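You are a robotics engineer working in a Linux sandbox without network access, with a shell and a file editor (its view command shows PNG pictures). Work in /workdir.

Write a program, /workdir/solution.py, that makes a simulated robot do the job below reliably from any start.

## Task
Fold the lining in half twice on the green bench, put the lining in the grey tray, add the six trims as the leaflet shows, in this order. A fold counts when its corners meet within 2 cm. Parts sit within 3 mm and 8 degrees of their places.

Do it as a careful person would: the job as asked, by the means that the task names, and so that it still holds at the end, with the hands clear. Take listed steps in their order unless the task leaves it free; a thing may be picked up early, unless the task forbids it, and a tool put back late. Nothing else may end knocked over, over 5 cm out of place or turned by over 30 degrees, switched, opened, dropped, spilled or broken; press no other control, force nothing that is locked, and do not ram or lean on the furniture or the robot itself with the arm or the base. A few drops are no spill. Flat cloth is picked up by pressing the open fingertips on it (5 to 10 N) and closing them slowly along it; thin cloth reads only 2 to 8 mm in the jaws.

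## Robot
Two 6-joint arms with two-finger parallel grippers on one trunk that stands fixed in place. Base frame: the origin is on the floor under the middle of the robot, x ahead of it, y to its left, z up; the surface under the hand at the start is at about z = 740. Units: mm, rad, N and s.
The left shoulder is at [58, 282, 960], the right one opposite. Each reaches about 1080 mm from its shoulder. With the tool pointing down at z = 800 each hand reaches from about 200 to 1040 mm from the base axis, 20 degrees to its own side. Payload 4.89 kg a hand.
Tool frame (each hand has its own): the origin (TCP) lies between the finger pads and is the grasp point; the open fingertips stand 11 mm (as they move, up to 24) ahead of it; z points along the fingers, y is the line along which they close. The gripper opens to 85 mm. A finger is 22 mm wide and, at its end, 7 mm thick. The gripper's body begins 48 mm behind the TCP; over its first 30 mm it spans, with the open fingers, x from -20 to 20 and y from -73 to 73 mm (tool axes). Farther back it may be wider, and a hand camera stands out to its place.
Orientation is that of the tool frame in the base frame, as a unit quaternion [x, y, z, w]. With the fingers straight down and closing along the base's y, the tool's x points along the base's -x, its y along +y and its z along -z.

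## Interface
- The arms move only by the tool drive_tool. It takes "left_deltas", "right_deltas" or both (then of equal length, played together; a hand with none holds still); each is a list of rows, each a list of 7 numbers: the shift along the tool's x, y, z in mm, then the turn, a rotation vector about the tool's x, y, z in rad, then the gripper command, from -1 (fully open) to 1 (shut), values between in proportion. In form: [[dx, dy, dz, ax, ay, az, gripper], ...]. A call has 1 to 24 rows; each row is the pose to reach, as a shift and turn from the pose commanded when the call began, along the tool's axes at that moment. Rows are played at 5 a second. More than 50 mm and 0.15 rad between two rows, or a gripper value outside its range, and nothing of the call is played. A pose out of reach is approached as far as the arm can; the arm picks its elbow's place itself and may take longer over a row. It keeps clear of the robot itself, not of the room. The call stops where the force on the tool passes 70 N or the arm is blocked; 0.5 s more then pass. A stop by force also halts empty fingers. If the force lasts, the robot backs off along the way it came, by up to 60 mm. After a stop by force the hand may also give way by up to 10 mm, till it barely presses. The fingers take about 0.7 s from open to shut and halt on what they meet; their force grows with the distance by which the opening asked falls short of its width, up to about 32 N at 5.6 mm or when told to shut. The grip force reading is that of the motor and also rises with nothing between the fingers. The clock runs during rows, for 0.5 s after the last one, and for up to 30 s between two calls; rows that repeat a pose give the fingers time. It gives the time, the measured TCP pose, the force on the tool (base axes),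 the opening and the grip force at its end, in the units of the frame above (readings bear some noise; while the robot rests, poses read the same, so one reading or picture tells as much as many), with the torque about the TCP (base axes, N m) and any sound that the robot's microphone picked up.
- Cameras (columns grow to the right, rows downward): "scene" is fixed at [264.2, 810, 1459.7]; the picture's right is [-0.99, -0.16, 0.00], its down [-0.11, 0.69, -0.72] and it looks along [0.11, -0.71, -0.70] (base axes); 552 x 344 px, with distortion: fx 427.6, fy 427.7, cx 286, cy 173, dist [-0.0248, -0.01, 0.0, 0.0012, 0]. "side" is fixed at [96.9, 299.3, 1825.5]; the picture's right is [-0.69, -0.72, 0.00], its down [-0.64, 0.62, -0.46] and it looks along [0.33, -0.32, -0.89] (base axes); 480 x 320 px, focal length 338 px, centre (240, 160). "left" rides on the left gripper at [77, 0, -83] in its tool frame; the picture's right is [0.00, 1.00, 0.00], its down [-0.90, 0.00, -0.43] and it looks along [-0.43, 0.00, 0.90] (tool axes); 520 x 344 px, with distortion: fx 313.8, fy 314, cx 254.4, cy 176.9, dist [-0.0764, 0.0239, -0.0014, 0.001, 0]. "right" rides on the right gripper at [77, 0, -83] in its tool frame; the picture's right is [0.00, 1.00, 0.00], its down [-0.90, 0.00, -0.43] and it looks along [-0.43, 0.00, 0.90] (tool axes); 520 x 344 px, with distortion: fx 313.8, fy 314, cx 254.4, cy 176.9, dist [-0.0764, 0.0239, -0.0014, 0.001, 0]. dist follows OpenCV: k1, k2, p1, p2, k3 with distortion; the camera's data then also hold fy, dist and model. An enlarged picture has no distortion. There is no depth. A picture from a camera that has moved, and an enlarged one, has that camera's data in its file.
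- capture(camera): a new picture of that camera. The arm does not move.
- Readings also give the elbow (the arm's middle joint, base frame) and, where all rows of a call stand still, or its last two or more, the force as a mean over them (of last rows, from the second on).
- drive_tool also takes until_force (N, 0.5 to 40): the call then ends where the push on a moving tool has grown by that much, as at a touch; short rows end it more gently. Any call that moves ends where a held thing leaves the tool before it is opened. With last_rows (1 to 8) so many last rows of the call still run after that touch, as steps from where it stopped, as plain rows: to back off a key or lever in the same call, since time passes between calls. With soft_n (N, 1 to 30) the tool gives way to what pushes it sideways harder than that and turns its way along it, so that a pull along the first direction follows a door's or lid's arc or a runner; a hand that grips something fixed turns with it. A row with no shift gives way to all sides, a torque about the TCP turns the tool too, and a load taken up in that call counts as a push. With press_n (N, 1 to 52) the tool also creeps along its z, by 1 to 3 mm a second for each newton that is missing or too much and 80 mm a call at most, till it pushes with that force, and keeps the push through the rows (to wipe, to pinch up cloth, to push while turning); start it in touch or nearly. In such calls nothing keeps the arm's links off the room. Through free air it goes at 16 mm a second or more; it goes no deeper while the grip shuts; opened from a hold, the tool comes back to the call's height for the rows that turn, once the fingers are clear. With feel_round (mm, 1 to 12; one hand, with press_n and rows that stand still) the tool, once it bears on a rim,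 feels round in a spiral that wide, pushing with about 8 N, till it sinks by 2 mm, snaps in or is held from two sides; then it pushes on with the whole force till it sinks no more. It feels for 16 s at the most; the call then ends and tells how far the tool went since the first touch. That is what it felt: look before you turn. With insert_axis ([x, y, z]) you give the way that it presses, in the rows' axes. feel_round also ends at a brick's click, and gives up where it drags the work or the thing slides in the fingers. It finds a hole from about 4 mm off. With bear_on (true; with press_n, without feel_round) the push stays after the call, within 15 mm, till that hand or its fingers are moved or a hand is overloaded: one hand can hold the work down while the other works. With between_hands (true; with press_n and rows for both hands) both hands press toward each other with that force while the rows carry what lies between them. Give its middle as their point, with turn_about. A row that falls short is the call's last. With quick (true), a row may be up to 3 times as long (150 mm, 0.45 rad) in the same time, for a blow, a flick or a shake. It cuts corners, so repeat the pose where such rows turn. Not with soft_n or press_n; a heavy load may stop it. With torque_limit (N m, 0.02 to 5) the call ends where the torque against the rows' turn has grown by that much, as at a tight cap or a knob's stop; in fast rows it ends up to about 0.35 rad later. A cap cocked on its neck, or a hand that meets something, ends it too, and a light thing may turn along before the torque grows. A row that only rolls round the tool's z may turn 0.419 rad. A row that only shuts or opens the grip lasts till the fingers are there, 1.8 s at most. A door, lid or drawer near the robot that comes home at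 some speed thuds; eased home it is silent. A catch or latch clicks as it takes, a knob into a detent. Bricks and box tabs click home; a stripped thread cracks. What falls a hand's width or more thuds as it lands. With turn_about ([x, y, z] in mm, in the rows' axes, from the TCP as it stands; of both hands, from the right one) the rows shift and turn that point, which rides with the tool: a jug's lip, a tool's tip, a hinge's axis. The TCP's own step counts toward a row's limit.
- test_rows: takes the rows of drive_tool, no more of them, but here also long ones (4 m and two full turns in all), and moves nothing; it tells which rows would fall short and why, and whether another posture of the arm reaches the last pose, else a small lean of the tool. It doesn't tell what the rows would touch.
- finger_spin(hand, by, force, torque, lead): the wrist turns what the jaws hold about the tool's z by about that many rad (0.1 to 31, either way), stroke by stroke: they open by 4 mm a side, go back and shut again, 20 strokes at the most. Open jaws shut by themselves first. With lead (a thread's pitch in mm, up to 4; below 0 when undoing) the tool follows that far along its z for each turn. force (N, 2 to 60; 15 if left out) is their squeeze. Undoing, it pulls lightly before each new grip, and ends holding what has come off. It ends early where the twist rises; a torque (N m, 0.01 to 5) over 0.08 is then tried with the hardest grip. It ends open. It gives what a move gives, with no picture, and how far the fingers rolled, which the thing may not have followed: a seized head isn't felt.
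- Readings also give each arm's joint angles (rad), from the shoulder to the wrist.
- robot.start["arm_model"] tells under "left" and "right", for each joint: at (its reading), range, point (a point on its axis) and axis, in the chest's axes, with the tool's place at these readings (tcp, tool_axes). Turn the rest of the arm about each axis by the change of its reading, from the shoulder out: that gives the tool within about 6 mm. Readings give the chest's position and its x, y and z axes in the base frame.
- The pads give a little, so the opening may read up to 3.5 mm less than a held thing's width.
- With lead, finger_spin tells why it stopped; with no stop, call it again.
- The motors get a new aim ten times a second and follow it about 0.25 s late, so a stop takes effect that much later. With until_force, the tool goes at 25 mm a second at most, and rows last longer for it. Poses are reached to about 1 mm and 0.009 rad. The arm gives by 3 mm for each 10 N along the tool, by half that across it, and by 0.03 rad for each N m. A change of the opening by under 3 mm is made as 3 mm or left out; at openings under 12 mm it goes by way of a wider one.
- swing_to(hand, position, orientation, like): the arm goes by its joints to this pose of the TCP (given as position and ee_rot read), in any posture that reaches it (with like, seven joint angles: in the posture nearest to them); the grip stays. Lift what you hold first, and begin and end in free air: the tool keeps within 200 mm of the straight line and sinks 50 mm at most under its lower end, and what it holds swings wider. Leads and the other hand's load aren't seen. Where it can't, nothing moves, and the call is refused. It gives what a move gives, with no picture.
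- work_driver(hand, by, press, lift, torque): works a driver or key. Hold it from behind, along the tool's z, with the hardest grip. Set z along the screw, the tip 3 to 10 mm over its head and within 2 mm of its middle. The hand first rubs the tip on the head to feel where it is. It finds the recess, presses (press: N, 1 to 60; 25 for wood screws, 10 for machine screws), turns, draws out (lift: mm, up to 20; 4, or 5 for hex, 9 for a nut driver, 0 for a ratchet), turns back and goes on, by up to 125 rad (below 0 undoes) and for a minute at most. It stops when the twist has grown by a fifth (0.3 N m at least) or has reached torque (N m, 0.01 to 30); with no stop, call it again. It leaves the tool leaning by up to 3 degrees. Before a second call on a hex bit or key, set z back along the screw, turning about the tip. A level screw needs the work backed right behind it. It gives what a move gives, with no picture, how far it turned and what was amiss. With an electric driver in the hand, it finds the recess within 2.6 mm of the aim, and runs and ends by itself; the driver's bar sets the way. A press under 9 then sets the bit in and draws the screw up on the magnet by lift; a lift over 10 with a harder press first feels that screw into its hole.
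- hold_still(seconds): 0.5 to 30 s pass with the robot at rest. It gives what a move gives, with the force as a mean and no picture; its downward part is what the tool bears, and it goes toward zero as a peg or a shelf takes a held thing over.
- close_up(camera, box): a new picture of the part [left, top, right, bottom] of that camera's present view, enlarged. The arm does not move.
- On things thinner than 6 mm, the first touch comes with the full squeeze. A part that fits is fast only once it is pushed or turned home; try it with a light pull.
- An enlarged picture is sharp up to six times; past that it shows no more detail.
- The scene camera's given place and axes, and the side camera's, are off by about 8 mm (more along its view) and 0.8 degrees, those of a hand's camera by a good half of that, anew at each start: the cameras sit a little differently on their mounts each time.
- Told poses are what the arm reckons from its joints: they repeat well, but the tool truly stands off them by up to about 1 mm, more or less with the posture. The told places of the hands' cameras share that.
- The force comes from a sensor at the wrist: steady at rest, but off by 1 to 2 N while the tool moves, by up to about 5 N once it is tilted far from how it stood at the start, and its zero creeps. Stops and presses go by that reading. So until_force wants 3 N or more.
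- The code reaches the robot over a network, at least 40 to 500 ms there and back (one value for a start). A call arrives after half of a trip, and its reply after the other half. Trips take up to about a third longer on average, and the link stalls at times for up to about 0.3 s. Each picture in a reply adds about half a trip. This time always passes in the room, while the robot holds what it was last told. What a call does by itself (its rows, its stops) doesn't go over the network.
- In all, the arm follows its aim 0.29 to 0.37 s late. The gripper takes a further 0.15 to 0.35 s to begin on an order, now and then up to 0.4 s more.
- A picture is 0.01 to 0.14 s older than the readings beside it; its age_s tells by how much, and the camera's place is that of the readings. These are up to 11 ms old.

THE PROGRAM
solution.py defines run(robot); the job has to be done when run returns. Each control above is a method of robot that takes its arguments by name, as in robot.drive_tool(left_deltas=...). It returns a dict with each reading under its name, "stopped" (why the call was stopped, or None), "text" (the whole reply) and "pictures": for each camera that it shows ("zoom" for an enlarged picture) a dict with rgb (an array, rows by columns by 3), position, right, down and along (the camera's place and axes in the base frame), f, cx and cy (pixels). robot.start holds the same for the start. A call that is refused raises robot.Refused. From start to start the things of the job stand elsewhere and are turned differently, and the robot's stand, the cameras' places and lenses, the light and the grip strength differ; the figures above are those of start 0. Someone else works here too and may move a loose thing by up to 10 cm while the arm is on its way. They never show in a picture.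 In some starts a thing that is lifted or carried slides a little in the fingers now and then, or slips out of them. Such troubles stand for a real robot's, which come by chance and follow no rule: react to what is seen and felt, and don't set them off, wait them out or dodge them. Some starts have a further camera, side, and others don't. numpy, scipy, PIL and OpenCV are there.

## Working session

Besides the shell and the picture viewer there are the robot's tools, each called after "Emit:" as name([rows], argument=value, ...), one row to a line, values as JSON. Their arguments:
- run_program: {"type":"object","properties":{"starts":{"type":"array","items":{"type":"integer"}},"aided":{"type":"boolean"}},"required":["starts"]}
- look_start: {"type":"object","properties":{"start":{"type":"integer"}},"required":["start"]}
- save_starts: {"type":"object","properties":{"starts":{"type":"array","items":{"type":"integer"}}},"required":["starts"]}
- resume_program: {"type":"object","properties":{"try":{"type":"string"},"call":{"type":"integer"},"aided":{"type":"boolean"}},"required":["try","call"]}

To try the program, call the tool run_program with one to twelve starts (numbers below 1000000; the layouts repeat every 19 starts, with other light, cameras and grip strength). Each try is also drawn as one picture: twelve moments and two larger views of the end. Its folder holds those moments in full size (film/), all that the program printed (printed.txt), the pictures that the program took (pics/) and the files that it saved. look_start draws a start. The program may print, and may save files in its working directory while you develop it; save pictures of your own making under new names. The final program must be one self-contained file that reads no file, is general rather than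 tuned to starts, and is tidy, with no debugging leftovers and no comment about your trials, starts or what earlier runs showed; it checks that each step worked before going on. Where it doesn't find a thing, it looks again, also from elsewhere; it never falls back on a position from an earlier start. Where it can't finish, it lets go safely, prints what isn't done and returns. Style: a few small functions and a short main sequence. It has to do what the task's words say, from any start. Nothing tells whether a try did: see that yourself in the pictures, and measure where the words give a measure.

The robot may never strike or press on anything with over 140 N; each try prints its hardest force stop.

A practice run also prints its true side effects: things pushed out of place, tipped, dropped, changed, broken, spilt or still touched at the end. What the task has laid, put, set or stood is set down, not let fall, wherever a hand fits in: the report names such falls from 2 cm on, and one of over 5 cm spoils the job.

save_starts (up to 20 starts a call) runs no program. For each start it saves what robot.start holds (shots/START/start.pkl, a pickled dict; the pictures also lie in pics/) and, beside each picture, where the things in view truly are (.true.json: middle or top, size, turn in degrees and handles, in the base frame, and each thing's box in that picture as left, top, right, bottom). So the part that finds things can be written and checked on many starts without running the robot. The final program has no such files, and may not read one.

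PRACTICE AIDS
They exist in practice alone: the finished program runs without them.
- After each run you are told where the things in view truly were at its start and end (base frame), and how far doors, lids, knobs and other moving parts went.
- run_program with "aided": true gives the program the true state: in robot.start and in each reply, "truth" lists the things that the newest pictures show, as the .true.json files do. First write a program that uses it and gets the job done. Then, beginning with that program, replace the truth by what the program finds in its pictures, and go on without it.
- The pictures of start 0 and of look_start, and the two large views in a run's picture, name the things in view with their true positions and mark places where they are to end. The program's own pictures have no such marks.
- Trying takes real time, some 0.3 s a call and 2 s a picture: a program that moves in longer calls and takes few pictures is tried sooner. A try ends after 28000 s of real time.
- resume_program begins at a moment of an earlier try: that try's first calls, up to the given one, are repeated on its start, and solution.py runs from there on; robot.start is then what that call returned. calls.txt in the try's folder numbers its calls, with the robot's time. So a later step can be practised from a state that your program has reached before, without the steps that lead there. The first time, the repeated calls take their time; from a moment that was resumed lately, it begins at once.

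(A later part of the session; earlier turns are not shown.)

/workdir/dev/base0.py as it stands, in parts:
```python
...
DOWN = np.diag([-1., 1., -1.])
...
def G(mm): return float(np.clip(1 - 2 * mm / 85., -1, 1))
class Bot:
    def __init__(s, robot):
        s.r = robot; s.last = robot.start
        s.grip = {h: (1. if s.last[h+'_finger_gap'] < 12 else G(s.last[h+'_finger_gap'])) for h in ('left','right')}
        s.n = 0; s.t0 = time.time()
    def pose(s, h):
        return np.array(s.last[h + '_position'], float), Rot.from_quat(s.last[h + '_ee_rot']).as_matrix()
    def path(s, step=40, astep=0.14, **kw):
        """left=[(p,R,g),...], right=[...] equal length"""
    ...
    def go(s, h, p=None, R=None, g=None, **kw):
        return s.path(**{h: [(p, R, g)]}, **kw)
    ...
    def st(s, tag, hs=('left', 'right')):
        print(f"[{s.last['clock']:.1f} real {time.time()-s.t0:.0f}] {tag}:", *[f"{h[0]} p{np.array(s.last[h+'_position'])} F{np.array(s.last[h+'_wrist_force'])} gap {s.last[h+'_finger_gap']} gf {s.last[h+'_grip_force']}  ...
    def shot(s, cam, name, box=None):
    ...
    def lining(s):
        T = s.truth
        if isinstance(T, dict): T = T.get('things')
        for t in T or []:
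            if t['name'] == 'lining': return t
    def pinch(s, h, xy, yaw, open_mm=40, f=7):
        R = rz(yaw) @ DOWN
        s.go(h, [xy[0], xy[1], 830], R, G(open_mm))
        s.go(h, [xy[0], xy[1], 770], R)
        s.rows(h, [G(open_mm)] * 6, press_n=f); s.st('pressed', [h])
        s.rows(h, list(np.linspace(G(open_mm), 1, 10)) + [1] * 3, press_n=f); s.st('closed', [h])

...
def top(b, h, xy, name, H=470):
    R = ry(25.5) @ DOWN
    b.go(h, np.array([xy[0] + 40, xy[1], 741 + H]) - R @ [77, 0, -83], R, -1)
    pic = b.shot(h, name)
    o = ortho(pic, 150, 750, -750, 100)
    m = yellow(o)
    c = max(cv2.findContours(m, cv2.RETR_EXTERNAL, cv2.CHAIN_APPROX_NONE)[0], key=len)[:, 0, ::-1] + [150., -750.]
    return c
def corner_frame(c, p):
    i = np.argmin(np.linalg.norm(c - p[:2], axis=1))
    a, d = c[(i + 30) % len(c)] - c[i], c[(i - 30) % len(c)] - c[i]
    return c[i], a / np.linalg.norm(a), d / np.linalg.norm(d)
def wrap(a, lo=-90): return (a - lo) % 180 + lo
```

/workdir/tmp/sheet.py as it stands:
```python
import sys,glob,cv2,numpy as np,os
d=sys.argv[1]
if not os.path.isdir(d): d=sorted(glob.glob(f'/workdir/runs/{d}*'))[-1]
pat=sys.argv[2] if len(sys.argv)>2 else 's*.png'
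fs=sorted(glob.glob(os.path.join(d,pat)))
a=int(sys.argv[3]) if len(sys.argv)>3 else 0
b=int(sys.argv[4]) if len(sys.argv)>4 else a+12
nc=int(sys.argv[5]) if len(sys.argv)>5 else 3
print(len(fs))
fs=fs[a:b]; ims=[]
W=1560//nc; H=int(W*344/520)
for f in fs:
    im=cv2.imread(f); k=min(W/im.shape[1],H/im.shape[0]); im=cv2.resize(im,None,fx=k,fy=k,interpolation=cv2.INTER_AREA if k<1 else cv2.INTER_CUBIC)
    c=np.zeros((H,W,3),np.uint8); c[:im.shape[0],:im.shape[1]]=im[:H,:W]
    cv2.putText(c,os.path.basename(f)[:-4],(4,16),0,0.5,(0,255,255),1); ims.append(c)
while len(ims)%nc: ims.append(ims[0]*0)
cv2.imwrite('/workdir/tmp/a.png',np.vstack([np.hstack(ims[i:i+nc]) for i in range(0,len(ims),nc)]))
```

Emit:
run_program(starts=[0,2,4,7], aided=true)

```text
start 0: the program ran to its end; ended at 41 s after 20 calls; force stops 0; side effects: none; picture: runs/004_start0/film.png
truly, at the start (base frame, mm): lining middle [407.0, -355.0, 753.0], its own corners [[380.0, -401.0, 741.0], [317.0, -346.0, 741.0], [361.0, -203.0, 741.0], [522.0, -417.0, 741.0]], 38% lying open; green bench top [620.0, 125.0, 740.0], turned 90.0 degrees; grey tray top [360.0, 170.0, 746.0], turned -90.0 degrees; small webbing roll middle [540.0, 433.0, 761.0], turned -9.0 degrees; small thread cone middle [466.0, 446.0, 788.0], turned -84.0 degrees; zip tape roll middle [418.0, 368.0, 764.0], turned -84.0 degrees; wound bobbin middle [406.0, 421.0, 755.0], turned 35.0 degrees; wound bobbin middle [357.0, 361.0, 755.0], turned -50.0 degrees; strap buckle middle [247.0, 392.0, 755.0], turned 75.0 degrees; tray leaflet middle [690.0, -10.0, 873.0], turned -90.0 degrees; grey tray middle [420.0, 170.0, 774.0], turned -90.0 degrees; trims board middle [400.0, 401.0, 747.0], turned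 -84.0 degrees; roll of pouch cloth middle [854.0, -400.0, 782.0], turned -180.0 degrees
truly, at the end (base frame, mm): lining middle [408.0, -355.0, 753.0], its own corners [[380.0, -401.0, 741.0], [317.0, -346.0, 741.0], [365.0, -202.0, 741.0], [525.0, -419.0, 741.0]], 39% lying open; green bench top [620.0, 125.0, 740.0], turned 90.0 degrees; grey tray top [360.0, 170.0, 746.0], turned -90.0 degrees; small webbing roll middle [540.0, 433.0, 761.0], turned -9.0 degrees; small thread cone middle [466.0, 446.0, 788.0], turned -84.0 degrees; zip tape roll middle [418.0, 368.0, 764.0], turned -84.0 degrees; wound bobbin middle [406.0, 421.0, 755.0], turned 35.0 degrees; wound bobbin middle [357.0, 361.0, 755.0], turned -50.0 degrees; strap buckle middle [247.0, 392.0, 755.0], turned 75.0 degrees; grey tray middle [420.0, 170.0, 774.0], turned -90.0 degrees; tray leaflet middle [690.0, -10.0, 873.0], turned -90.0 degrees; trims board middle [400.0, 401.0, 747.0], turned -84.0 degrees
    sc own [[380.0, -401.0, 741.0], [317.0, -346.0, 741.0], [361.0, -203.0, 741.0], [522.0, -417.0, 741.0]] open 0.38 top 790.0 {}
    top own [[380.0, -401.0, 741.0], [317.0, -346.0, 741.0], [361.0, -203.0, 741.0], [522.0, -417.0, 741.0]] open 0.38 top 790.0 {}
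[ 521. -417.] [0. 1.] [-1.  -0.1]
[9.7 real 10] pressed: r p[ 498.1 -396.5  764.6] F[-3.5  1.6 18.2] gap 30.0 gf 0.2 |
[20.2 real 33] closed: r p[ 498.1 -396.4  765. ] F[-0.1  0.3  1.8] gap 0.0 gf 25.8 |
    r_pinch own [[380.0, -401.0, 741.0], [317.0, -346.0, 741.0], [365.0, -202.0, 741.0], [525.0, -419.0, 741.0]] open 0.39 top 790.0 {}
[23.3 real 37] lift: l p[ 420.5   99.8 1050. ] F[-0.2 -0.3  0. ] gap 85.3 gf 0.0 | r p[ 498.7 -396.  1197.7] F[0.3 0.7 0. ] gap 0.0 gf 26.1 |
    r_lift own [[380.0, -401.0, 741.0], [317.0, -346.0, 741.0], [365.0, -202.0, 741.0], [525.0, -419.0, 741.0]] open 0.39 top 790.0 {}
    sc own [[380.0, -401.0, 741.0], [317.0, -346.0, 741.0], [365.0, -202.0, 741.0], [525.0, -419.0, 741.0]] open 0.39 top 790.0 {}
[35.5 real 46] lay: l p[ 420.4  100.  1050. ] F[-0.3  0.1 -0.3] gap 85.3 gf 0.0 | r p[ 418.6 -550.1  775.6] F[0.1 0.6 0.7] gap 0.0 gf 25.4 |
    sc own [[380.0, -401.0, 741.0], [317.0, -346.0, 741.0], [365.0, -202.0, 741.0], [525.0, -419.0, 741.0]] open 0.39 top 790.0 {}
    top own [[380.0, -401.0, 741.0], [317.0, -346.0, 741.0], [365.0, -202.0, 741.0], [525.0, -419.0, 741.0]] open 0.39 top 790.0 {}

start 2: the program ran to its end; ended at 43 s after 20 calls; force stops 0; side effects: none; picture: runs/004_start2/film.png
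truly, at the start (base frame, mm): lining middle [426.0, -448.0, 758.0], its own corners [[394.0, -480.0, 741.0], [342.0, -437.0, 755.0], [368.0, -394.0, 745.0], [524.0, -515.0, 741.0]], 27% lying open; green bench top [620.0, 125.0, 740.0], turned 90.0 degrees; grey tray top [360.0, 170.0, 746.0], turned -90.0 degrees; small webbing roll middle [582.0, 346.0, 760.0], turned -114.0 degrees; small thread cone middle [529.0, 421.0, 788.0], turned 93.0 degrees; zip tape roll middle [418.0, 372.0, 764.0], turned -18.0 degrees; wound bobbin middle [312.0, 428.0, 755.0], turned -132.0 degrees; wound bobbin middle [407.0, 433.0, 755.0], turned 87.0 degrees; strap buckle middle [295.0, 350.0, 759.0], turned 19.0 degrees; tray leaflet middle [690.0, -10.0, 873.0], turned -90.0 degrees; grey tray middle [420.0, 170.0, 774.0], turned -90.0 degrees; trims board middle [415.0, 390.0, 747.0], turned -90.0 degrees; roll of pouch cloth middle [854.0, -400.0, 782.0], turned -180.0 degrees
truly, at the end (base frame, mm): lining middle [426.0, -448.0, 758.0], its own corners [[394.0, -480.0, 741.0], [342.0, -437.0, 755.0], [369.0, -395.0, 743.0], [523.0, -520.0, 741.0]], 27% lying open; green bench top [620.0, 125.0, 740.0], turned 90.0 degrees; grey tray top [360.0, 170.0, 746.0], turned -90.0 degrees; small webbing roll middle [582.0, 346.0, 760.0], turned -114.0 degrees; small thread cone middle [529.0, 421.0, 788.0], turned 93.0 degrees; zip tape roll middle [418.0, 372.0, 764.0], turned -18.0 degrees; wound bobbin middle [312.0, 428.0, 755.0], turned -132.0 degrees; wound bobbin middle [407.0, 433.0, 755.0], turned 87.0 degrees; strap buckle middle [295.0, 350.0, 759.0], turned 19.0 degrees; grey tray middle [420.0, 170.0, 774.0], turned -90.0 degrees; tray leaflet middle [690.0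, -10.0, 873.0], turned -90.0 degrees; trims board middle [415.0, 390.0, 747.0], turned -90.0 degrees
    sc own [[394.0, -480.0, 741.0], [342.0, -437.0, 755.0], [368.0, -394.0, 745.0], [524.0, -515.0, 741.0]] open 0.27 top 813.0 {}
    top own [[394.0, -480.0, 741.0], [342.0, -437.0, 755.0], [368.0, -394.0, 745.0], [524.0, -515.0, 741.0]] open 0.27 top 813.0 {}
[ 526. -518.] [0.3 1. ] [-1.   0.2]
[11.6 real 12] pressed: r p[ 507.6 -488.6  765. ] F[-1.4 -0.1  6.8] gap 30.0 gf 0.1 |
[19.9 real 33] closed: r p[ 507.1 -488.5  765.3] F[-0.4  0.   3.2] gap 0.0 gf 33.3 |
    r_pinch own [[394.0, -480.0, 741.0], [342.0, -437.0, 755.0], [369.0, -395.0, 743.0], [524.0, -517.0, 741.0]] open 0.26 top 813.0 {}
[23.3 real 39] lift: l p[ 419.7   99.8 1049.4] F[ 0.6 -0.1  0.1] gap 85.1 gf 0.0 | r p[ 507.1 -487.8 1197.6] F[ 0.1 -0.5 -0.7] gap 0.0 gf 32.8 |
    r_lift own [[394.0, -480.0, 741.0], [342.0, -437.0, 755.0], [369.0, -395.0, 743.0], [523.0, -520.0, 741.0]] open 0.27 top 813.0 {}
    sc own [[394.0, -480.0, 741.0], [342.0, -437.0, 755.0], [369.0, -395.0, 743.0], [523.0, -520.0, 741.0]] open 0.27 top 813.0 {}
[36.9 real 53] lay: l p[ 419.7   99.8 1049.4] F[0.7 0.  0.3] gap 85.1 gf 0.1 | r p[ 419.8 -549.9  775.1] F[0.1 0.5 0.3] gap 0.0 gf 33.3 |
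    sc own [[394.0, -480.0, 741.0], [342.0, -437.0, 755.0], [369.0, -395.0, 743.0], [523.0, -520.0, 741.0]] open 0.27 top 813.0 {}
    top own [[394.0, -480.0, 741.0], [342.0, -437.0, 755.0], [369.0, -395.0, 743.0], [523.0, -520.0, 741.0]] open 0.27 top 813.0 {}

start 4: the program ran to its end; ended at 37 s after 20 calls; force stops 0; side effects: none; picture: runs/004_start4/film.png
truly, at the start (base frame, mm): lining middle [366.0, -433.0, 759.0], its own corners [[320.0, -468.0, 741.0], [298.0, -389.0, 747.0], [323.0, -369.0, 760.0], [451.0, -514.0, 741.0]], 27% lying open; green bench top [620.0, 125.0, 740.0], turned 90.0 degrees; grey tray top [360.0, 170.0, 746.0], turned -90.0 degrees; small webbing roll middle [543.0, 357.0, 761.0], turned 56.0 degrees; small thread cone middle [482.0, 448.0, 788.0], turned -81.0 degrees; zip tape roll middle [435.0, 351.0, 764.0], turned 38.0 degrees; wound bobbin middle [394.0, 424.0, 755.0], turned -47.0 degrees; wound bobbin middle [351.0, 334.0, 755.0], turned 75.0 degrees; strap buckle middle [274.0, 421.0, 759.0], turned -33.0 degrees; grey tray middle [420.0, 170.0, 774.0], turned -90.0 degrees; tray leaflet middle [691.0, -38.0, 873.0], turned -90.0 degrees; trims board middle [396.0, 383.0, 747.0], turned -91.0 degrees
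truly, at the end (base frame, mm): lining middle [366.0, -434.0, 759.0], its own corners [[320.0, -468.0, 741.0], [298.0, -389.0, 747.0], [323.0, -371.0, 762.0], [450.0, -516.0, 741.0]], 26% lying open; green bench top [620.0, 125.0, 740.0], turned 90.0 degrees; grey tray top [360.0, 170.0, 746.0], turned -90.0 degrees; small webbing roll middle [543.0, 357.0, 761.0], turned 56.0 degrees; small thread cone middle [482.0, 448.0, 788.0], turned -81.0 degrees; zip tape roll middle [435.0, 351.0, 764.0], turned 38.0 degrees; wound bobbin middle [394.0, 424.0, 755.0], turned -47.0 degrees; wound bobbin middle [351.0, 334.0, 755.0], turned 75.0 degrees; strap buckle middle [274.0, 421.0, 759.0], turned -33.0 degrees; grey tray middle [420.0, 170.0, 774.0], turned -90.0 degrees; tray leaflet middle [691.0, -38.0, 873.0], turned -90.0 degrees; trims board middle [396.0, 383.0, 747.0], turned -91.0 degrees
    sc own [[320.0, -468.0, 741.0], [298.0, -389.0, 747.0], [323.0, -369.0, 760.0], [451.0, -514.0, 741.0]] open 0.27 top 806.0 {}
    top own [[320.0, -468.0, 741.0], [298.0, -389.0, 747.0], [323.0, -369.0, 760.0], [451.0, -514.0, 741.0]] open 0.27 top 806.0 {}
[ 453. -514.] [0.2 1. ] [-1.  0.]
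[9.7 real 11] pressed: r p[ 430.6 -488.6  765.4] F[-0.5 -0.1  1.3] gap 30.4 gf 0.2 |
[15.9 real 26] closed: r p[ 430.5 -489.1  765.4] F[ 0.1 -0.1  0.5] gap 0.0 gf 32.7 |
    r_pinch own [[320.0, -468.0, 741.0], [298.0, -389.0, 747.0], [323.0, -371.0, 762.0], [450.0, -516.0, 741.0]] open 0.26 top 804.0 {}
[18.9 real 30] lift: l p[ 419.8  100.  1049.9] F[-0.4 -0.2 -0.7] gap 85.2 gf 0.0 | r p[ 430.6 -488.9 1198. ] F[ 0.   0.4 -0.5] gap 0.0 gf 33.2 |
    r_lift own [[320.0, -468.0, 741.0], [298.0, -389.0, 747.0], [323.0, -371.0, 762.0], [450.0, -516.0, 741.0]] open 0.26 top 804.0 {}
    sc own [[320.0, -468.0, 741.0], [298.0, -389.0, 747.0], [323.0, -371.0, 762.0], [450.0, -516.0, 741.0]] open 0.26 top 804.0 {}
[31.7 real 41] lay: l p[ 419.7  100.2 1050. ] F[-0.3  0.1  0.2] gap 85.2 gf 0.1 | r p[ 420.4 -549.2  775.7] F[-0.2  0.5  0.3] gap 0.0 gf 32.6 |
    sc own [[320.0, -468.0, 741.0], [298.0, -389.0, 747.0], [323.0, -371.0, 762.0], [450.0, -516.0, 741.0]] open 0.26 top 804.0 {}
    top own [[320.0, -468.0, 741.0], [298.0, -389.0, 747.0], [323.0, -371.0, 762.0], [450.0, -516.0, 741.0]] open 0.26 top 804.0 {}

start 7: the program ran to its end; ended at 43 s after 21 calls; force stops 0; side effects: none; picture: runs/004_start7/film.png
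truly, at the start (base frame, mm): lining middle [359.0, -552.0, 758.0], its own corners [[320.0, -564.0, 741.0], [282.0, -499.0, 750.0], [344.0, -476.0, 791.0], [409.0, -661.0, 741.0]], 29% lying open; green bench top [620.0, 25.0, 740.0], turned 90.0 degrees; grey tray top [360.0, 70.0, 746.0], turned -90.0 degrees; small webbing roll middle [563.0, 351.0, 761.0], turned -111.0 degrees; small thread cone middle [469.0, 332.0, 788.0], turned -87.0 degrees; zip tape roll middle [418.0, 257.0, 764.0], turned -87.0 degrees; wound bobbin middle [400.0, 317.0, 755.0], turned -38.0 degrees; wound bobbin middle [350.0, 264.0, 755.0], turned -87.0 degrees; strap buckle middle [271.0, 353.0, 755.0], turned 64.0 degrees; grey tray middle [420.0, 70.0, 774.0], turned -90.0 degrees; trims board middle [401.0, 291.0, 747.0], turned -87.0 degrees; tray leaflet middle [690.0, -110.0, 873.0], turned -90.0 degrees; roll of pouch cloth middle [854.0, -500.0, 782.0], turned -180.0 degrees
truly, at the end (base frame, mm): lining middle [366.0, -559.0, 752.0], its own corners [[320.0, -564.0, 741.0], [281.0, -500.0, 751.0], [422.0, -418.0, 741.0], [407.0, -670.0, 741.0]], 37% lying open; green bench top [620.0, 25.0, 740.0], turned 90.0 degrees; grey tray top [360.0, 70.0, 746.0], turned -90.0 degrees; small webbing roll middle [563.0, 351.0, 761.0], turned -111.0 degrees; small thread cone middle [469.0, 332.0, 788.0], turned -87.0 degrees; zip tape roll middle [418.0, 257.0, 764.0], turned -87.0 degrees; wound bobbin middle [400.0, 317.0, 755.0], turned -38.0 degrees; wound bobbin middle [350.0, 264.0, 755.0], turned -87.0 degrees; strap buckle middle [271.0, 353.0, 755.0], turned 64.0 degrees; grey tray middle [420.0, 70.0, 774.0], turned -90.0 degrees; trims board middle [401.0, 291.0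, 747.0], turned -87.0 degrees; tray leaflet middle [690.0, -110.0, 873.0], turned -90.0 degrees
    sc own [[320.0, -564.0, 741.0], [282.0, -499.0, 750.0], [344.0, -476.0, 791.0], [409.0, -661.0, 741.0]] open 0.29 top 800.0 {}
    top own [[320.0, -564.0, 741.0], [282.0, -499.0, 750.0], [344.0, -476.0, 791.0], [409.0, -661.0, 741.0]] open 0.29 top 800.0 {}
[ 408. -662.] [0.9 0.5] [-0.8  0.6]
[9.6 real 10] pressed: r p[ 411.8 -629.1  764.8] F[ 1.2 -0.1  6.3] gap 30.8 gf 1.0 |
[19.7 real 32] closed: r p[ 411.9 -629.2  765.7] F[ 0.9 -0.6  1.6] gap 0.0 gf 24.0 |
    r_pinch own [[320.0, -564.0, 741.0], [282.0, -499.0, 750.0], [397.0, -416.0, 741.0], [410.0, -662.0, 741.0]] open 0.35 top 800.0 {}
[22.7 real 37] lift: l p[ 419.9   99.7 1049.7] F[-0.7  0.4  0.1] gap 85.2 gf 0.1 | r p[ 412.9 -630.7 1198. ] F[ 0.6 -0.4 -0.2] gap 0.0 gf 23.9 |
    r_lift own [[320.0, -564.0, 741.0], [282.0, -499.0, 750.0], [397.0, -416.0, 741.0], [410.0, -662.0, 741.0]] open 0.35 top 800.0 {}
    sc own [[320.0, -564.0, 741.0], [282.0, -499.0, 750.0], [397.0, -416.0, 741.0], [410.0, -662.0, 741.0]] open 0.35 top 800.0 {}
[37.3 real 51] lay: l p[ 419.4  100.4 1049.7] F[ 0.1  0.3 -0.5] gap 85.2 gf 0.0 | r p[ 418.5 -547.6  776.1] F[ 0.5 -0.5  0.4] gap 0.0 gf 23.9 |
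    sc own [[320.0, -564.0, 741.0], [282.0, -500.0, 750.0], [403.0, -418.0, 741.0], [409.0, -663.0, 741.0]] open 0.35 top 797.0 {}
    top own [[320.0, -564.0, 741.0], [281.0, -500.0, 751.0], [422.0, -418.0, 741.0], [407.0, -670.0, 741.0]] open 0.37 top 784.0 {}
```

View /workdir/tmp/a.png

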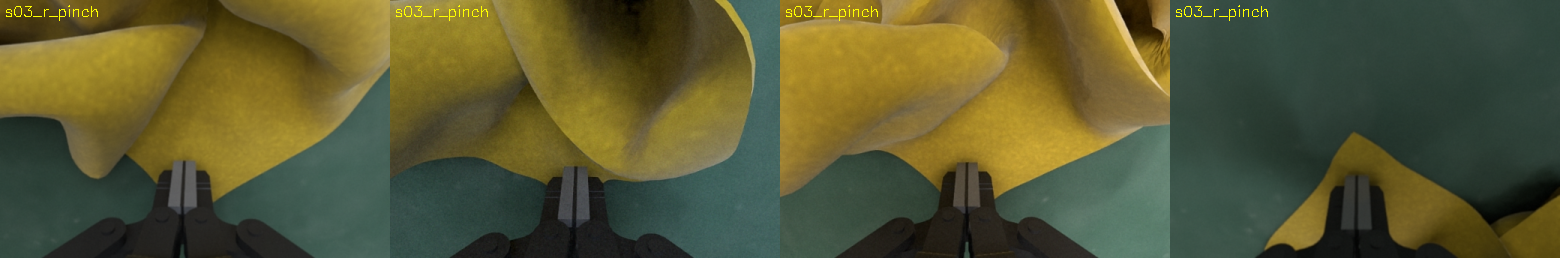

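```bash
cd /workdir; cat > dev/e3.py <<'E'
import os
def run(robot):
    b = Bot(robot)
    b.go('left', [420, 100, 1050], DOWN)
    b.shot('scene', 'sc')
    c = top(b, 'right', b.lining()['centre'], 'top')
    own = np.array(b.lining()['own_corners'])
    p, e1, e2 = corner_frame(c, own[3])
    k = int(round(own[3,0])) % 4
    op, dl = {522:(50,4), 524:(60,6), 451:(45,6), 409:(55,-6)}[int(round(own[3,0]))]
    q = own[3, :2] + e1 * (op / 2 + dl) + e2 * 15
    print(os.getcwd(), op, dl)
    b.pinch('right', q, wrap(np.degrees(np.arctan2(e1[1], e1[0])) - 90), op)
    b.shot('right', 'r_pinch')
    if b.last['right_finger_gap'] < 1: return
    b.path(right=[([q[0], q[1], 800],), ([q[0], q[1], 1200],)]); b.st('lift')
    b.r.hold_still(seconds=2)
    b.shot('right', 'r_lift')
    b.path(right=[([420, -150, 1200], DOWN), ([420, -150, 1120],), ([420, -550, 775],)], step=25)
    b.go('right', g=G(60)); b.go('right', [420, -550, 900])
    c = top(b, 'right', [420, -350], 'top')
E
cat dev/base0.py dev/e3.py > solution.py
```

```text
(no output)
```

Emit:
run_program(starts=[0,2,4,7], aided=true)

```text
start 0: the program ran to its end; ended at 34 s after 18 calls; force stops 0; side effects: none; picture: runs/005_start0/film.png
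truly, at the start (base frame, mm): lining middle [407.0, -355.0, 753.0], its own corners [[380.0, -401.0, 741.0], [317.0, -346.0, 741.0], [361.0, -203.0, 741.0], [522.0, -417.0, 741.0]], 38% lying open; green bench top [620.0, 125.0, 740.0], turned 90.0 degrees; grey tray top [360.0, 170.0, 746.0], turned -90.0 degrees; small webbing roll middle [540.0, 433.0, 761.0], turned -9.0 degrees; small thread cone middle [466.0, 446.0, 788.0], turned -84.0 degrees; zip tape roll middle [418.0, 368.0, 764.0], turned -84.0 degrees; wound bobbin middle [406.0, 421.0, 755.0], turned 35.0 degrees; wound bobbin middle [357.0, 361.0, 755.0], turned -50.0 degrees; strap buckle middle [247.0, 392.0, 755.0], turned 75.0 degrees; tray leaflet middle [690.0, -10.0, 873.0], turned -90.0 degrees; grey tray middle [420.0, 170.0, 774.0], turned -90.0 degrees; trims board middle [400.0, 401.0, 747.0], turned -84.0 degrees; roll of pouch cloth middle [854.0, -400.0, 782.0], turned -180.0 degrees
truly, at the end (base frame, mm): lining middle [398.0, -374.0, 752.0], its own corners [[401.0, -348.0, 748.0], [439.0, -180.0, 744.0], [453.0, -353.0, 742.0], [396.0, -579.0, 741.0]], 41% lying open; green bench top [620.0, 125.0, 740.0], turned 90.0 degrees; grey tray top [360.0, 170.0, 746.0], turned -90.0 degrees; small webbing roll middle [540.0, 433.0, 761.0], turned -9.0 degrees; small thread cone middle [466.0, 446.0, 788.0], turned -84.0 degrees; zip tape roll middle [418.0, 368.0, 764.0], turned -84.0 degrees; wound bobbin middle [406.0, 421.0, 755.0], turned 35.0 degrees; wound bobbin middle [357.0, 361.0, 755.0], turned -50.0 degrees; strap buckle middle [247.0, 392.0, 755.0], turned 75.0 degrees; grey tray middle [420.0, 170.0, 774.0], turned -90.0 degrees; tray leaflet middle [690.0, -10.0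, 873.0], turned -90.0 degrees; trims board middle [400.0, 401.0, 747.0], turned -84.0 degrees
    sc own [[380.0, -401.0, 741.0], [317.0, -346.0, 741.0], [361.0, -203.0, 741.0], [522.0, -417.0, 741.0]] open 0.38 top 790.0 {}
    top own [[380.0, -401.0, 741.0], [317.0, -346.0, 741.0], [361.0, -203.0, 741.0], [522.0, -417.0, 741.0]] open 0.38 top 790.0 {}
/workdir/runs/005_start0 50 4
[9.6 real 9] pressed: r p[ 509.4 -390.3  761.7] F[-1.8  0.5  9.2] gap 50.8 gf 0.8 |
[13.7 real 17] closed: r p[ 509.6 -389.5  765.2] F[  3.7  -0.4 -11. ] gap 1.9 gf 31.3 |
    r_pinch own [[380.0, -401.0, 741.0], [317.0, -346.0, 741.0], [381.0, -200.0, 741.0], [520.0, -405.0, 741.0]] open 0.37 top 790.0 {}
[16.8 real 26] lift: l p[ 420.1  100.  1050.3] F[-0.3 -0.7 -0.2] gap 85.3 gf 0.1 | r p[ 509.4 -390.3 1197.3] F[ 0.1  0.5 -0.7] gap 1.9 gf 31.9 |
    r_lift own [[492.0, -389.0, 915.0], [436.0, -370.0, 792.0], [560.0, -425.0, 912.0], [516.0, -406.0, 1161.0]] open 0.15 top 1187.0 {}
    top own [[401.0, -348.0, 748.0], [439.0, -180.0, 744.0], [453.0, -353.0, 742.0], [396.0, -579.0, 741.0]] open 0.41 top 776.0 {}

start 2: the program ran to its end; ended at 39 s after 18 calls; force stops 0; side effects: none; picture: runs/005_start2/film.png
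truly, at the start (base frame, mm): lining middle [426.0, -448.0, 758.0], its own corners [[394.0, -480.0, 741.0], [342.0, -437.0, 755.0], [368.0, -394.0, 745.0], [524.0, -515.0, 741.0]], 27% lying open; green bench top [620.0, 125.0, 740.0], turned 90.0 degrees; grey tray top [360.0, 170.0, 746.0], turned -90.0 degrees; small webbing roll middle [582.0, 346.0, 760.0], turned -114.0 degrees; small thread cone middle [529.0, 421.0, 788.0], turned 93.0 degrees; zip tape roll middle [418.0, 372.0, 764.0], turned -18.0 degrees; wound bobbin middle [312.0, 428.0, 755.0], turned -132.0 degrees; wound bobbin middle [407.0, 433.0, 755.0], turned 87.0 degrees; strap buckle middle [295.0, 350.0, 759.0], turned 19.0 degrees; tray leaflet middle [690.0, -10.0, 873.0], turned -90.0 degrees; grey tray middle [420.0, 170.0, 774.0], turned -90.0 degrees; trims board middle [415.0, 390.0, 747.0], turned -90.0 degrees; roll of pouch cloth middle [854.0, -400.0, 782.0], turned -180.0 degrees
truly, at the end (base frame, mm): lining middle [373.0, -399.0, 750.0], its own corners [[486.0, -330.0, 741.0], [298.0, -272.0, 743.0], [460.0, -310.0, 741.0], [427.0, -543.0, 741.0]], 42% lying open; green bench top [620.0, 125.0, 740.0], turned 90.0 degrees; grey tray top [360.0, 170.0, 746.0], turned -90.0 degrees; small webbing roll middle [582.0, 346.0, 760.0], turned -114.0 degrees; small thread cone middle [529.0, 421.0, 788.0], turned 93.0 degrees; zip tape roll middle [418.0, 372.0, 764.0], turned -18.0 degrees; wound bobbin middle [312.0, 428.0, 755.0], turned -132.0 degrees; wound bobbin middle [407.0, 433.0, 755.0], turned 87.0 degrees; strap buckle middle [295.0, 350.0, 759.0], turned 19.0 degrees; grey tray middle [420.0, 170.0, 774.0], turned -90.0 degrees; tray leaflet middle [690.0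, -10.0, 873.0], turned -90.0 degrees; trims board middle [415.0, 390.0, 747.0], turned -90.0 degrees
    sc own [[394.0, -480.0, 741.0], [342.0, -437.0, 755.0], [368.0, -394.0, 745.0], [524.0, -515.0, 741.0]] open 0.27 top 813.0 {}
    top own [[394.0, -480.0, 741.0], [342.0, -437.0, 755.0], [368.0, -394.0, 745.0], [524.0, -515.0, 741.0]] open 0.27 top 813.0 {}
/workdir/runs/005_start2 60 6
[11.5 real 11] pressed: r p[ 523.4 -478.5  760.3] F[-1.8  0.3  8.4] gap 60.7 gf 1.4 |
[15.8 real 20] closed: r p[ 523.9 -478.3  765.2] F[ 0.2 -0.6  7.3] gap 2.0 gf 41.1 |
    r_pinch own [[394.0, -480.0, 741.0], [342.0, -437.0, 755.0], [375.0, -396.0, 743.0], [533.0, -496.0, 740.0]] open 0.26 top 804.0 {}
[19.1 real 29] lift: l p[ 419.9  100.1 1049.6] F[0.1 0.5 0.4] gap 85.1 gf 0.0 | r p[ 523.7 -479.7 1196.6] F[-0.2  0.2 -0.7] gap 2.0 gf 40.6 |
    r_lift own [[535.0, -496.0, 919.0], [469.0, -431.0, 803.0], [542.0, -484.0, 923.0], [530.0, -493.0, 1160.0]] open 0.13 top 1192.0 {}
    top own [[486.0, -330.0, 741.0], [298.0, -272.0, 743.0], [460.0, -310.0, 741.0], [427.0, -543.0, 741.0]] open 0.42 top 777.0 {}

start 4: the program ran to its end; ended at 45 s after 18 calls; force stops 0; side effects: none; picture: runs/005_start4/film.png
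truly, at the start (base frame, mm): lining middle [366.0, -433.0, 759.0], its own corners [[320.0, -468.0, 741.0], [298.0, -389.0, 747.0], [323.0, -369.0, 760.0], [451.0, -514.0, 741.0]], 27% lying open; green bench top [620.0, 125.0, 740.0], turned 90.0 degrees; grey tray top [360.0, 170.0, 746.0], turned -90.0 degrees; small webbing roll middle [543.0, 357.0, 761.0], turned 56.0 degrees; small thread cone middle [482.0, 448.0, 788.0], turned -81.0 degrees; zip tape roll middle [435.0, 351.0, 764.0], turned 38.0 degrees; wound bobbin middle [394.0, 424.0, 755.0], turned -47.0 degrees; wound bobbin middle [351.0, 334.0, 755.0], turned 75.0 degrees; strap buckle middle [274.0, 421.0, 759.0], turned -33.0 degrees; grey tray middle [420.0, 170.0, 774.0], turned -90.0 degrees; tray leaflet middle [691.0, -38.0, 873.0], turned -90.0 degrees; trims board middle [396.0, 383.0, 747.0], turned -91.0 degrees
truly, at the end (base frame, mm): lining middle [410.0, -374.0, 751.0], its own corners [[405.0, -356.0, 741.0], [462.0, -183.0, 743.0], [449.0, -354.0, 741.0], [432.0, -551.0, 741.0]], 40% lying open; green bench top [620.0, 125.0, 740.0], turned 90.0 degrees; grey tray top [360.0, 170.0, 746.0], turned -90.0 degrees; small webbing roll middle [543.0, 357.0, 761.0], turned 56.0 degrees; small thread cone middle [482.0, 448.0, 788.0], turned -81.0 degrees; zip tape roll middle [435.0, 351.0, 764.0], turned 38.0 degrees; wound bobbin middle [394.0, 424.0, 755.0], turned -47.0 degrees; wound bobbin middle [351.0, 334.0, 755.0], turned 75.0 degrees; strap buckle middle [274.0, 421.0, 759.0], turned -33.0 degrees; grey tray middle [420.0, 170.0, 774.0], turned -90.0 degrees; tray leaflet middle [691.0, -38.0, 873.0], turned -90.0 degrees; trims board middle [396.0, 383.0, 747.0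], turned -91.0 degrees
    sc own [[320.0, -468.0, 741.0], [298.0, -389.0, 747.0], [323.0, -369.0, 760.0], [451.0, -514.0, 741.0]] open 0.27 top 806.0 {}
    top own [[320.0, -468.0, 741.0], [298.0, -389.0, 747.0], [323.0, -369.0, 760.0], [451.0, -514.0, 741.0]] open 0.27 top 806.0 {}
/workdir/runs/005_start4 45 6
[9.5 real 9] pressed: r p[ 441.7 -485.6  763. ] F[0.2 0.  3.6] gap 45.6 gf 0.5 |
[24.0 real 39] closed: r p[ 442.  -485.7  765.8] F[-0.2  0.1  1.1] gap 2.0 gf 40.9 |
    r_pinch own [[320.0, -468.0, 741.0], [298.0, -389.0, 747.0], [326.0, -374.0, 768.0], [454.0, -504.0, 741.0]] open 0.26 top 801.0 {}
[27.0 real 49] lift: l p[ 419.8   99.8 1049.5] F[-0.7 -0.4 -0.3] gap 85.2 gf 0.0 | r p[ 440.5 -484.8 1198.3] F[ 0.1  0.2 -0.3] gap 2.0 gf 41.2 |
    r_lift own [[457.0, -509.0, 958.0], [368.0, -437.0, 803.0], [489.0, -527.0, 911.0], [455.0, -493.0, 1159.0]] open 0.15 top 1188.0 {}
    top own [[405.0, -356.0, 741.0], [462.0, -183.0, 743.0], [449.0, -354.0, 741.0], [432.0, -551.0, 741.0]] open 0.4 top 776.0 {}

start 7: the program ran to its end; ended at 37 s after 18 calls; force stops 0; side effects: none; picture: runs/005_start7/film.png
truly, at the start (base frame, mm): lining middle [359.0, -552.0, 758.0], its own corners [[320.0, -564.0, 741.0], [282.0, -499.0, 750.0], [344.0, -476.0, 791.0], [409.0, -661.0, 741.0]], 29% lying open; green bench top [620.0, 25.0, 740.0], turned 90.0 degrees; grey tray top [360.0, 70.0, 746.0], turned -90.0 degrees; small webbing roll middle [563.0, 351.0, 761.0], turned -111.0 degrees; small thread cone middle [469.0, 332.0, 788.0], turned -87.0 degrees; zip tape roll middle [418.0, 257.0, 764.0], turned -87.0 degrees; wound bobbin middle [400.0, 317.0, 755.0], turned -38.0 degrees; wound bobbin middle [350.0, 264.0, 755.0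], turned -87.0 degrees; strap buckle middle [271.0, 353.0, 755.0], turned 64.0 degrees; grey tray middle [420.0, 70.0, 774.0], turned -90.0 degrees; trims board middle [401.0, 291.0, 747.0], turned -87.0 degrees; tray leaflet middle [690.0, -110.0, 873.0], turned -90.0 degrees; roll of pouch cloth middle [854.0, -500.0, 782.0], turned -180.0 degrees
truly, at the end (base frame, mm): lining middle [387.0, -377.0, 751.0], its own corners [[499.0, -309.0, 748.0], [343.0, -203.0, 741.0], [465.0, -312.0, 758.0], [420.0, -565.0, 756.0]], 41% lying open; green bench top [620.0, 25.0, 740.0], turned 90.0 degrees; grey tray top [360.0, 70.0, 746.0], turned -90.0 degrees; small webbing roll middle [563.0, 351.0, 761.0], turned -111.0 degrees; small thread cone middle [469.0, 332.0, 788.0], turned -87.0 degrees; zip tape roll middle [418.0, 257.0, 764.0], turned -87.0 degrees; wound bobbin middle [400.0, 317.0, 755.0], turned -38.0 degrees; wound bobbin middle [350.0, 264.0, 755.0], turned -87.0 degrees; strap buckle middle [271.0, 353.0, 755.0], turned 64.0 degrees; grey tray middle [420.0, 70.0, 774.0], turned -90.0 degrees; trims board middle [401.0, 291.0, 747.0], turned -87.0 degrees; tray leaflet middle [690.0, -110.0, 873.0], turned -90.0 degrees
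    sc own [[320.0, -564.0, 741.0], [282.0, -499.0, 750.0], [344.0, -476.0, 791.0], [409.0, -661.0, 741.0]] open 0.29 top 800.0 {}
    top own [[320.0, -564.0, 741.0], [282.0, -499.0, 750.0], [344.0, -476.0, 791.0], [409.0, -661.0, 741.0]] open 0.29 top 800.0 {}
/workdir/runs/005_start7 55 -6
[9.3 real 8] pressed: r p[ 417.9 -641.3  760.5] F[0.2 0.4 7.3] gap 55.9 gf 1.3 |
[15.1 real 19] closed: r p[ 416.9 -640.9  765.6] F[ 0.  -0.6  1.2] gap 1.5 gf 29.6 |
    r_pinch own [[320.0, -564.0, 741.0], [282.0, -499.0, 750.0], [427.0, -411.0, 741.0], [417.0, -641.0, 747.0]] open 0.35 top 801.0 {}
[18.1 real 28] lift: l p[ 419.8   99.9 1049.7] F[ 0.  -0.2 -0.3] gap 85.2 gf 0.1 | r p[ 417.1 -639.  1196.4] F[ 0.2 -0.6 -0.1] gap 1.5 gf 29.3 |
    r_lift own [[452.0, -640.0, 909.0], [370.0, -574.0, 778.0], [373.0, -652.0, 909.0], [417.0, -639.0, 1179.0]] open 0.15 top 1195.0 {}
    top own [[499.0, -309.0, 748.0], [343.0, -203.0, 741.0], [465.0, -312.0, 758.0], [420.0, -565.0, 756.0]] open 0.41 top 784.0 {}
```

```bash
cd /workdir; python3 tmp/sheet.py /workdir/runs '005*/s0[2345]*.png' 0 16 4
```

```text
16
```

View /workdir/tmp/a.png

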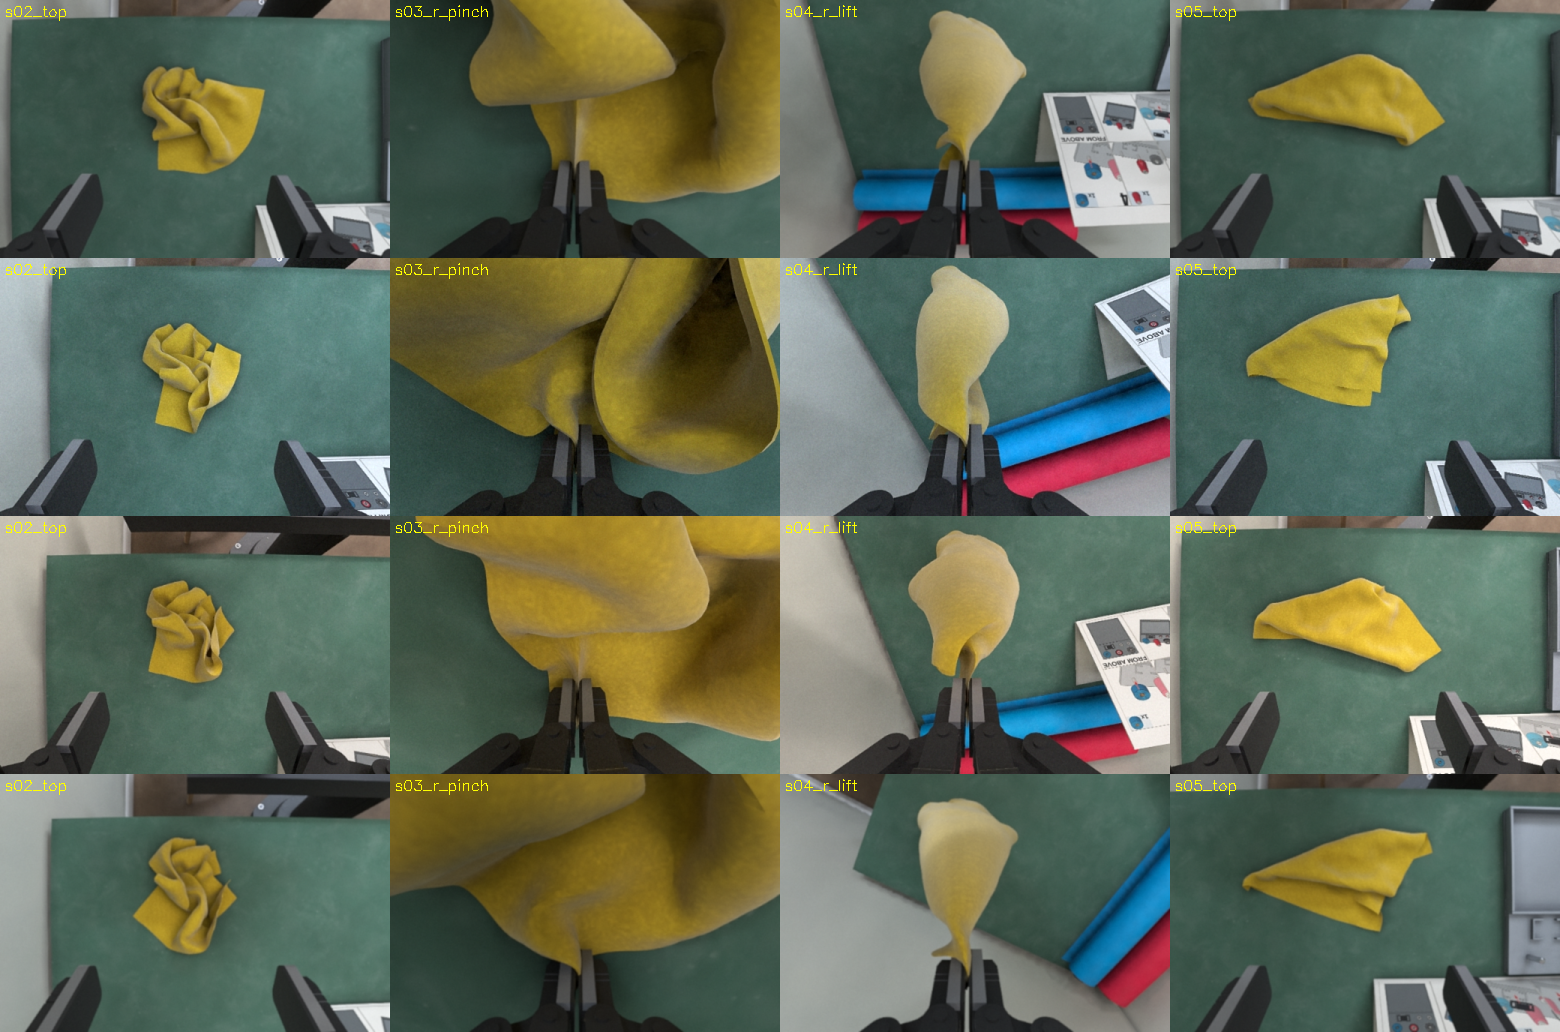

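```bash
cd /workdir; python3 - <<'E'
s=open('dev/base0.py').read()
s=s.replace("class Bot:","import builtins\n_log=open('log.txt','w')\ndef print(*a): builtins.print(*a,file=_log,flush=True)\nclass Bot:",1)
open('dev/base0.py','w').write(s)
E
cat > dev/e3.py <<'E'
import os
def run(robot):
    b = Bot(robot)
    b.go('left', [420, 100, 1050], DOWN)
    b.shot('scene', 'sc')
    c = top(b, 'right', b.lining()['centre'], 'top')
    own = np.array(b.lining()['own_corners'])
    p, e1, e2 = corner_frame(c, own[3])
    op, dl = 55, -5
    q = own[3, :2] + e1 * (op / 2 + dl) + e2 * 13
    b.pinch('right', q, wrap(np.degrees(np.arctan2(e1[1], e1[0])) - 90), op)
    b.shot('right', 'r_pinch')
    if b.last['right_finger_gap'] < 1: return
    d = -e1 * 0.77 - e2 * 0.64
    t = q + d * 200
    t[0] = min(t[0], 700)
    b.path(right=[([q[0], q[1], 780],), ([t[0], t[1], 780],), ([t[0], t[1], 768],)], step=25); b.st('drag')
    b.go('right', g=G(50)); b.go('right', [t[0], t[1], 900])
    c = top(b, 'right', b.lining()['centre'] + np.array([40,-80,0]), 'top')
E
cat dev/base0.py dev/e3.py > solution.py
```

```text
(no output)
```

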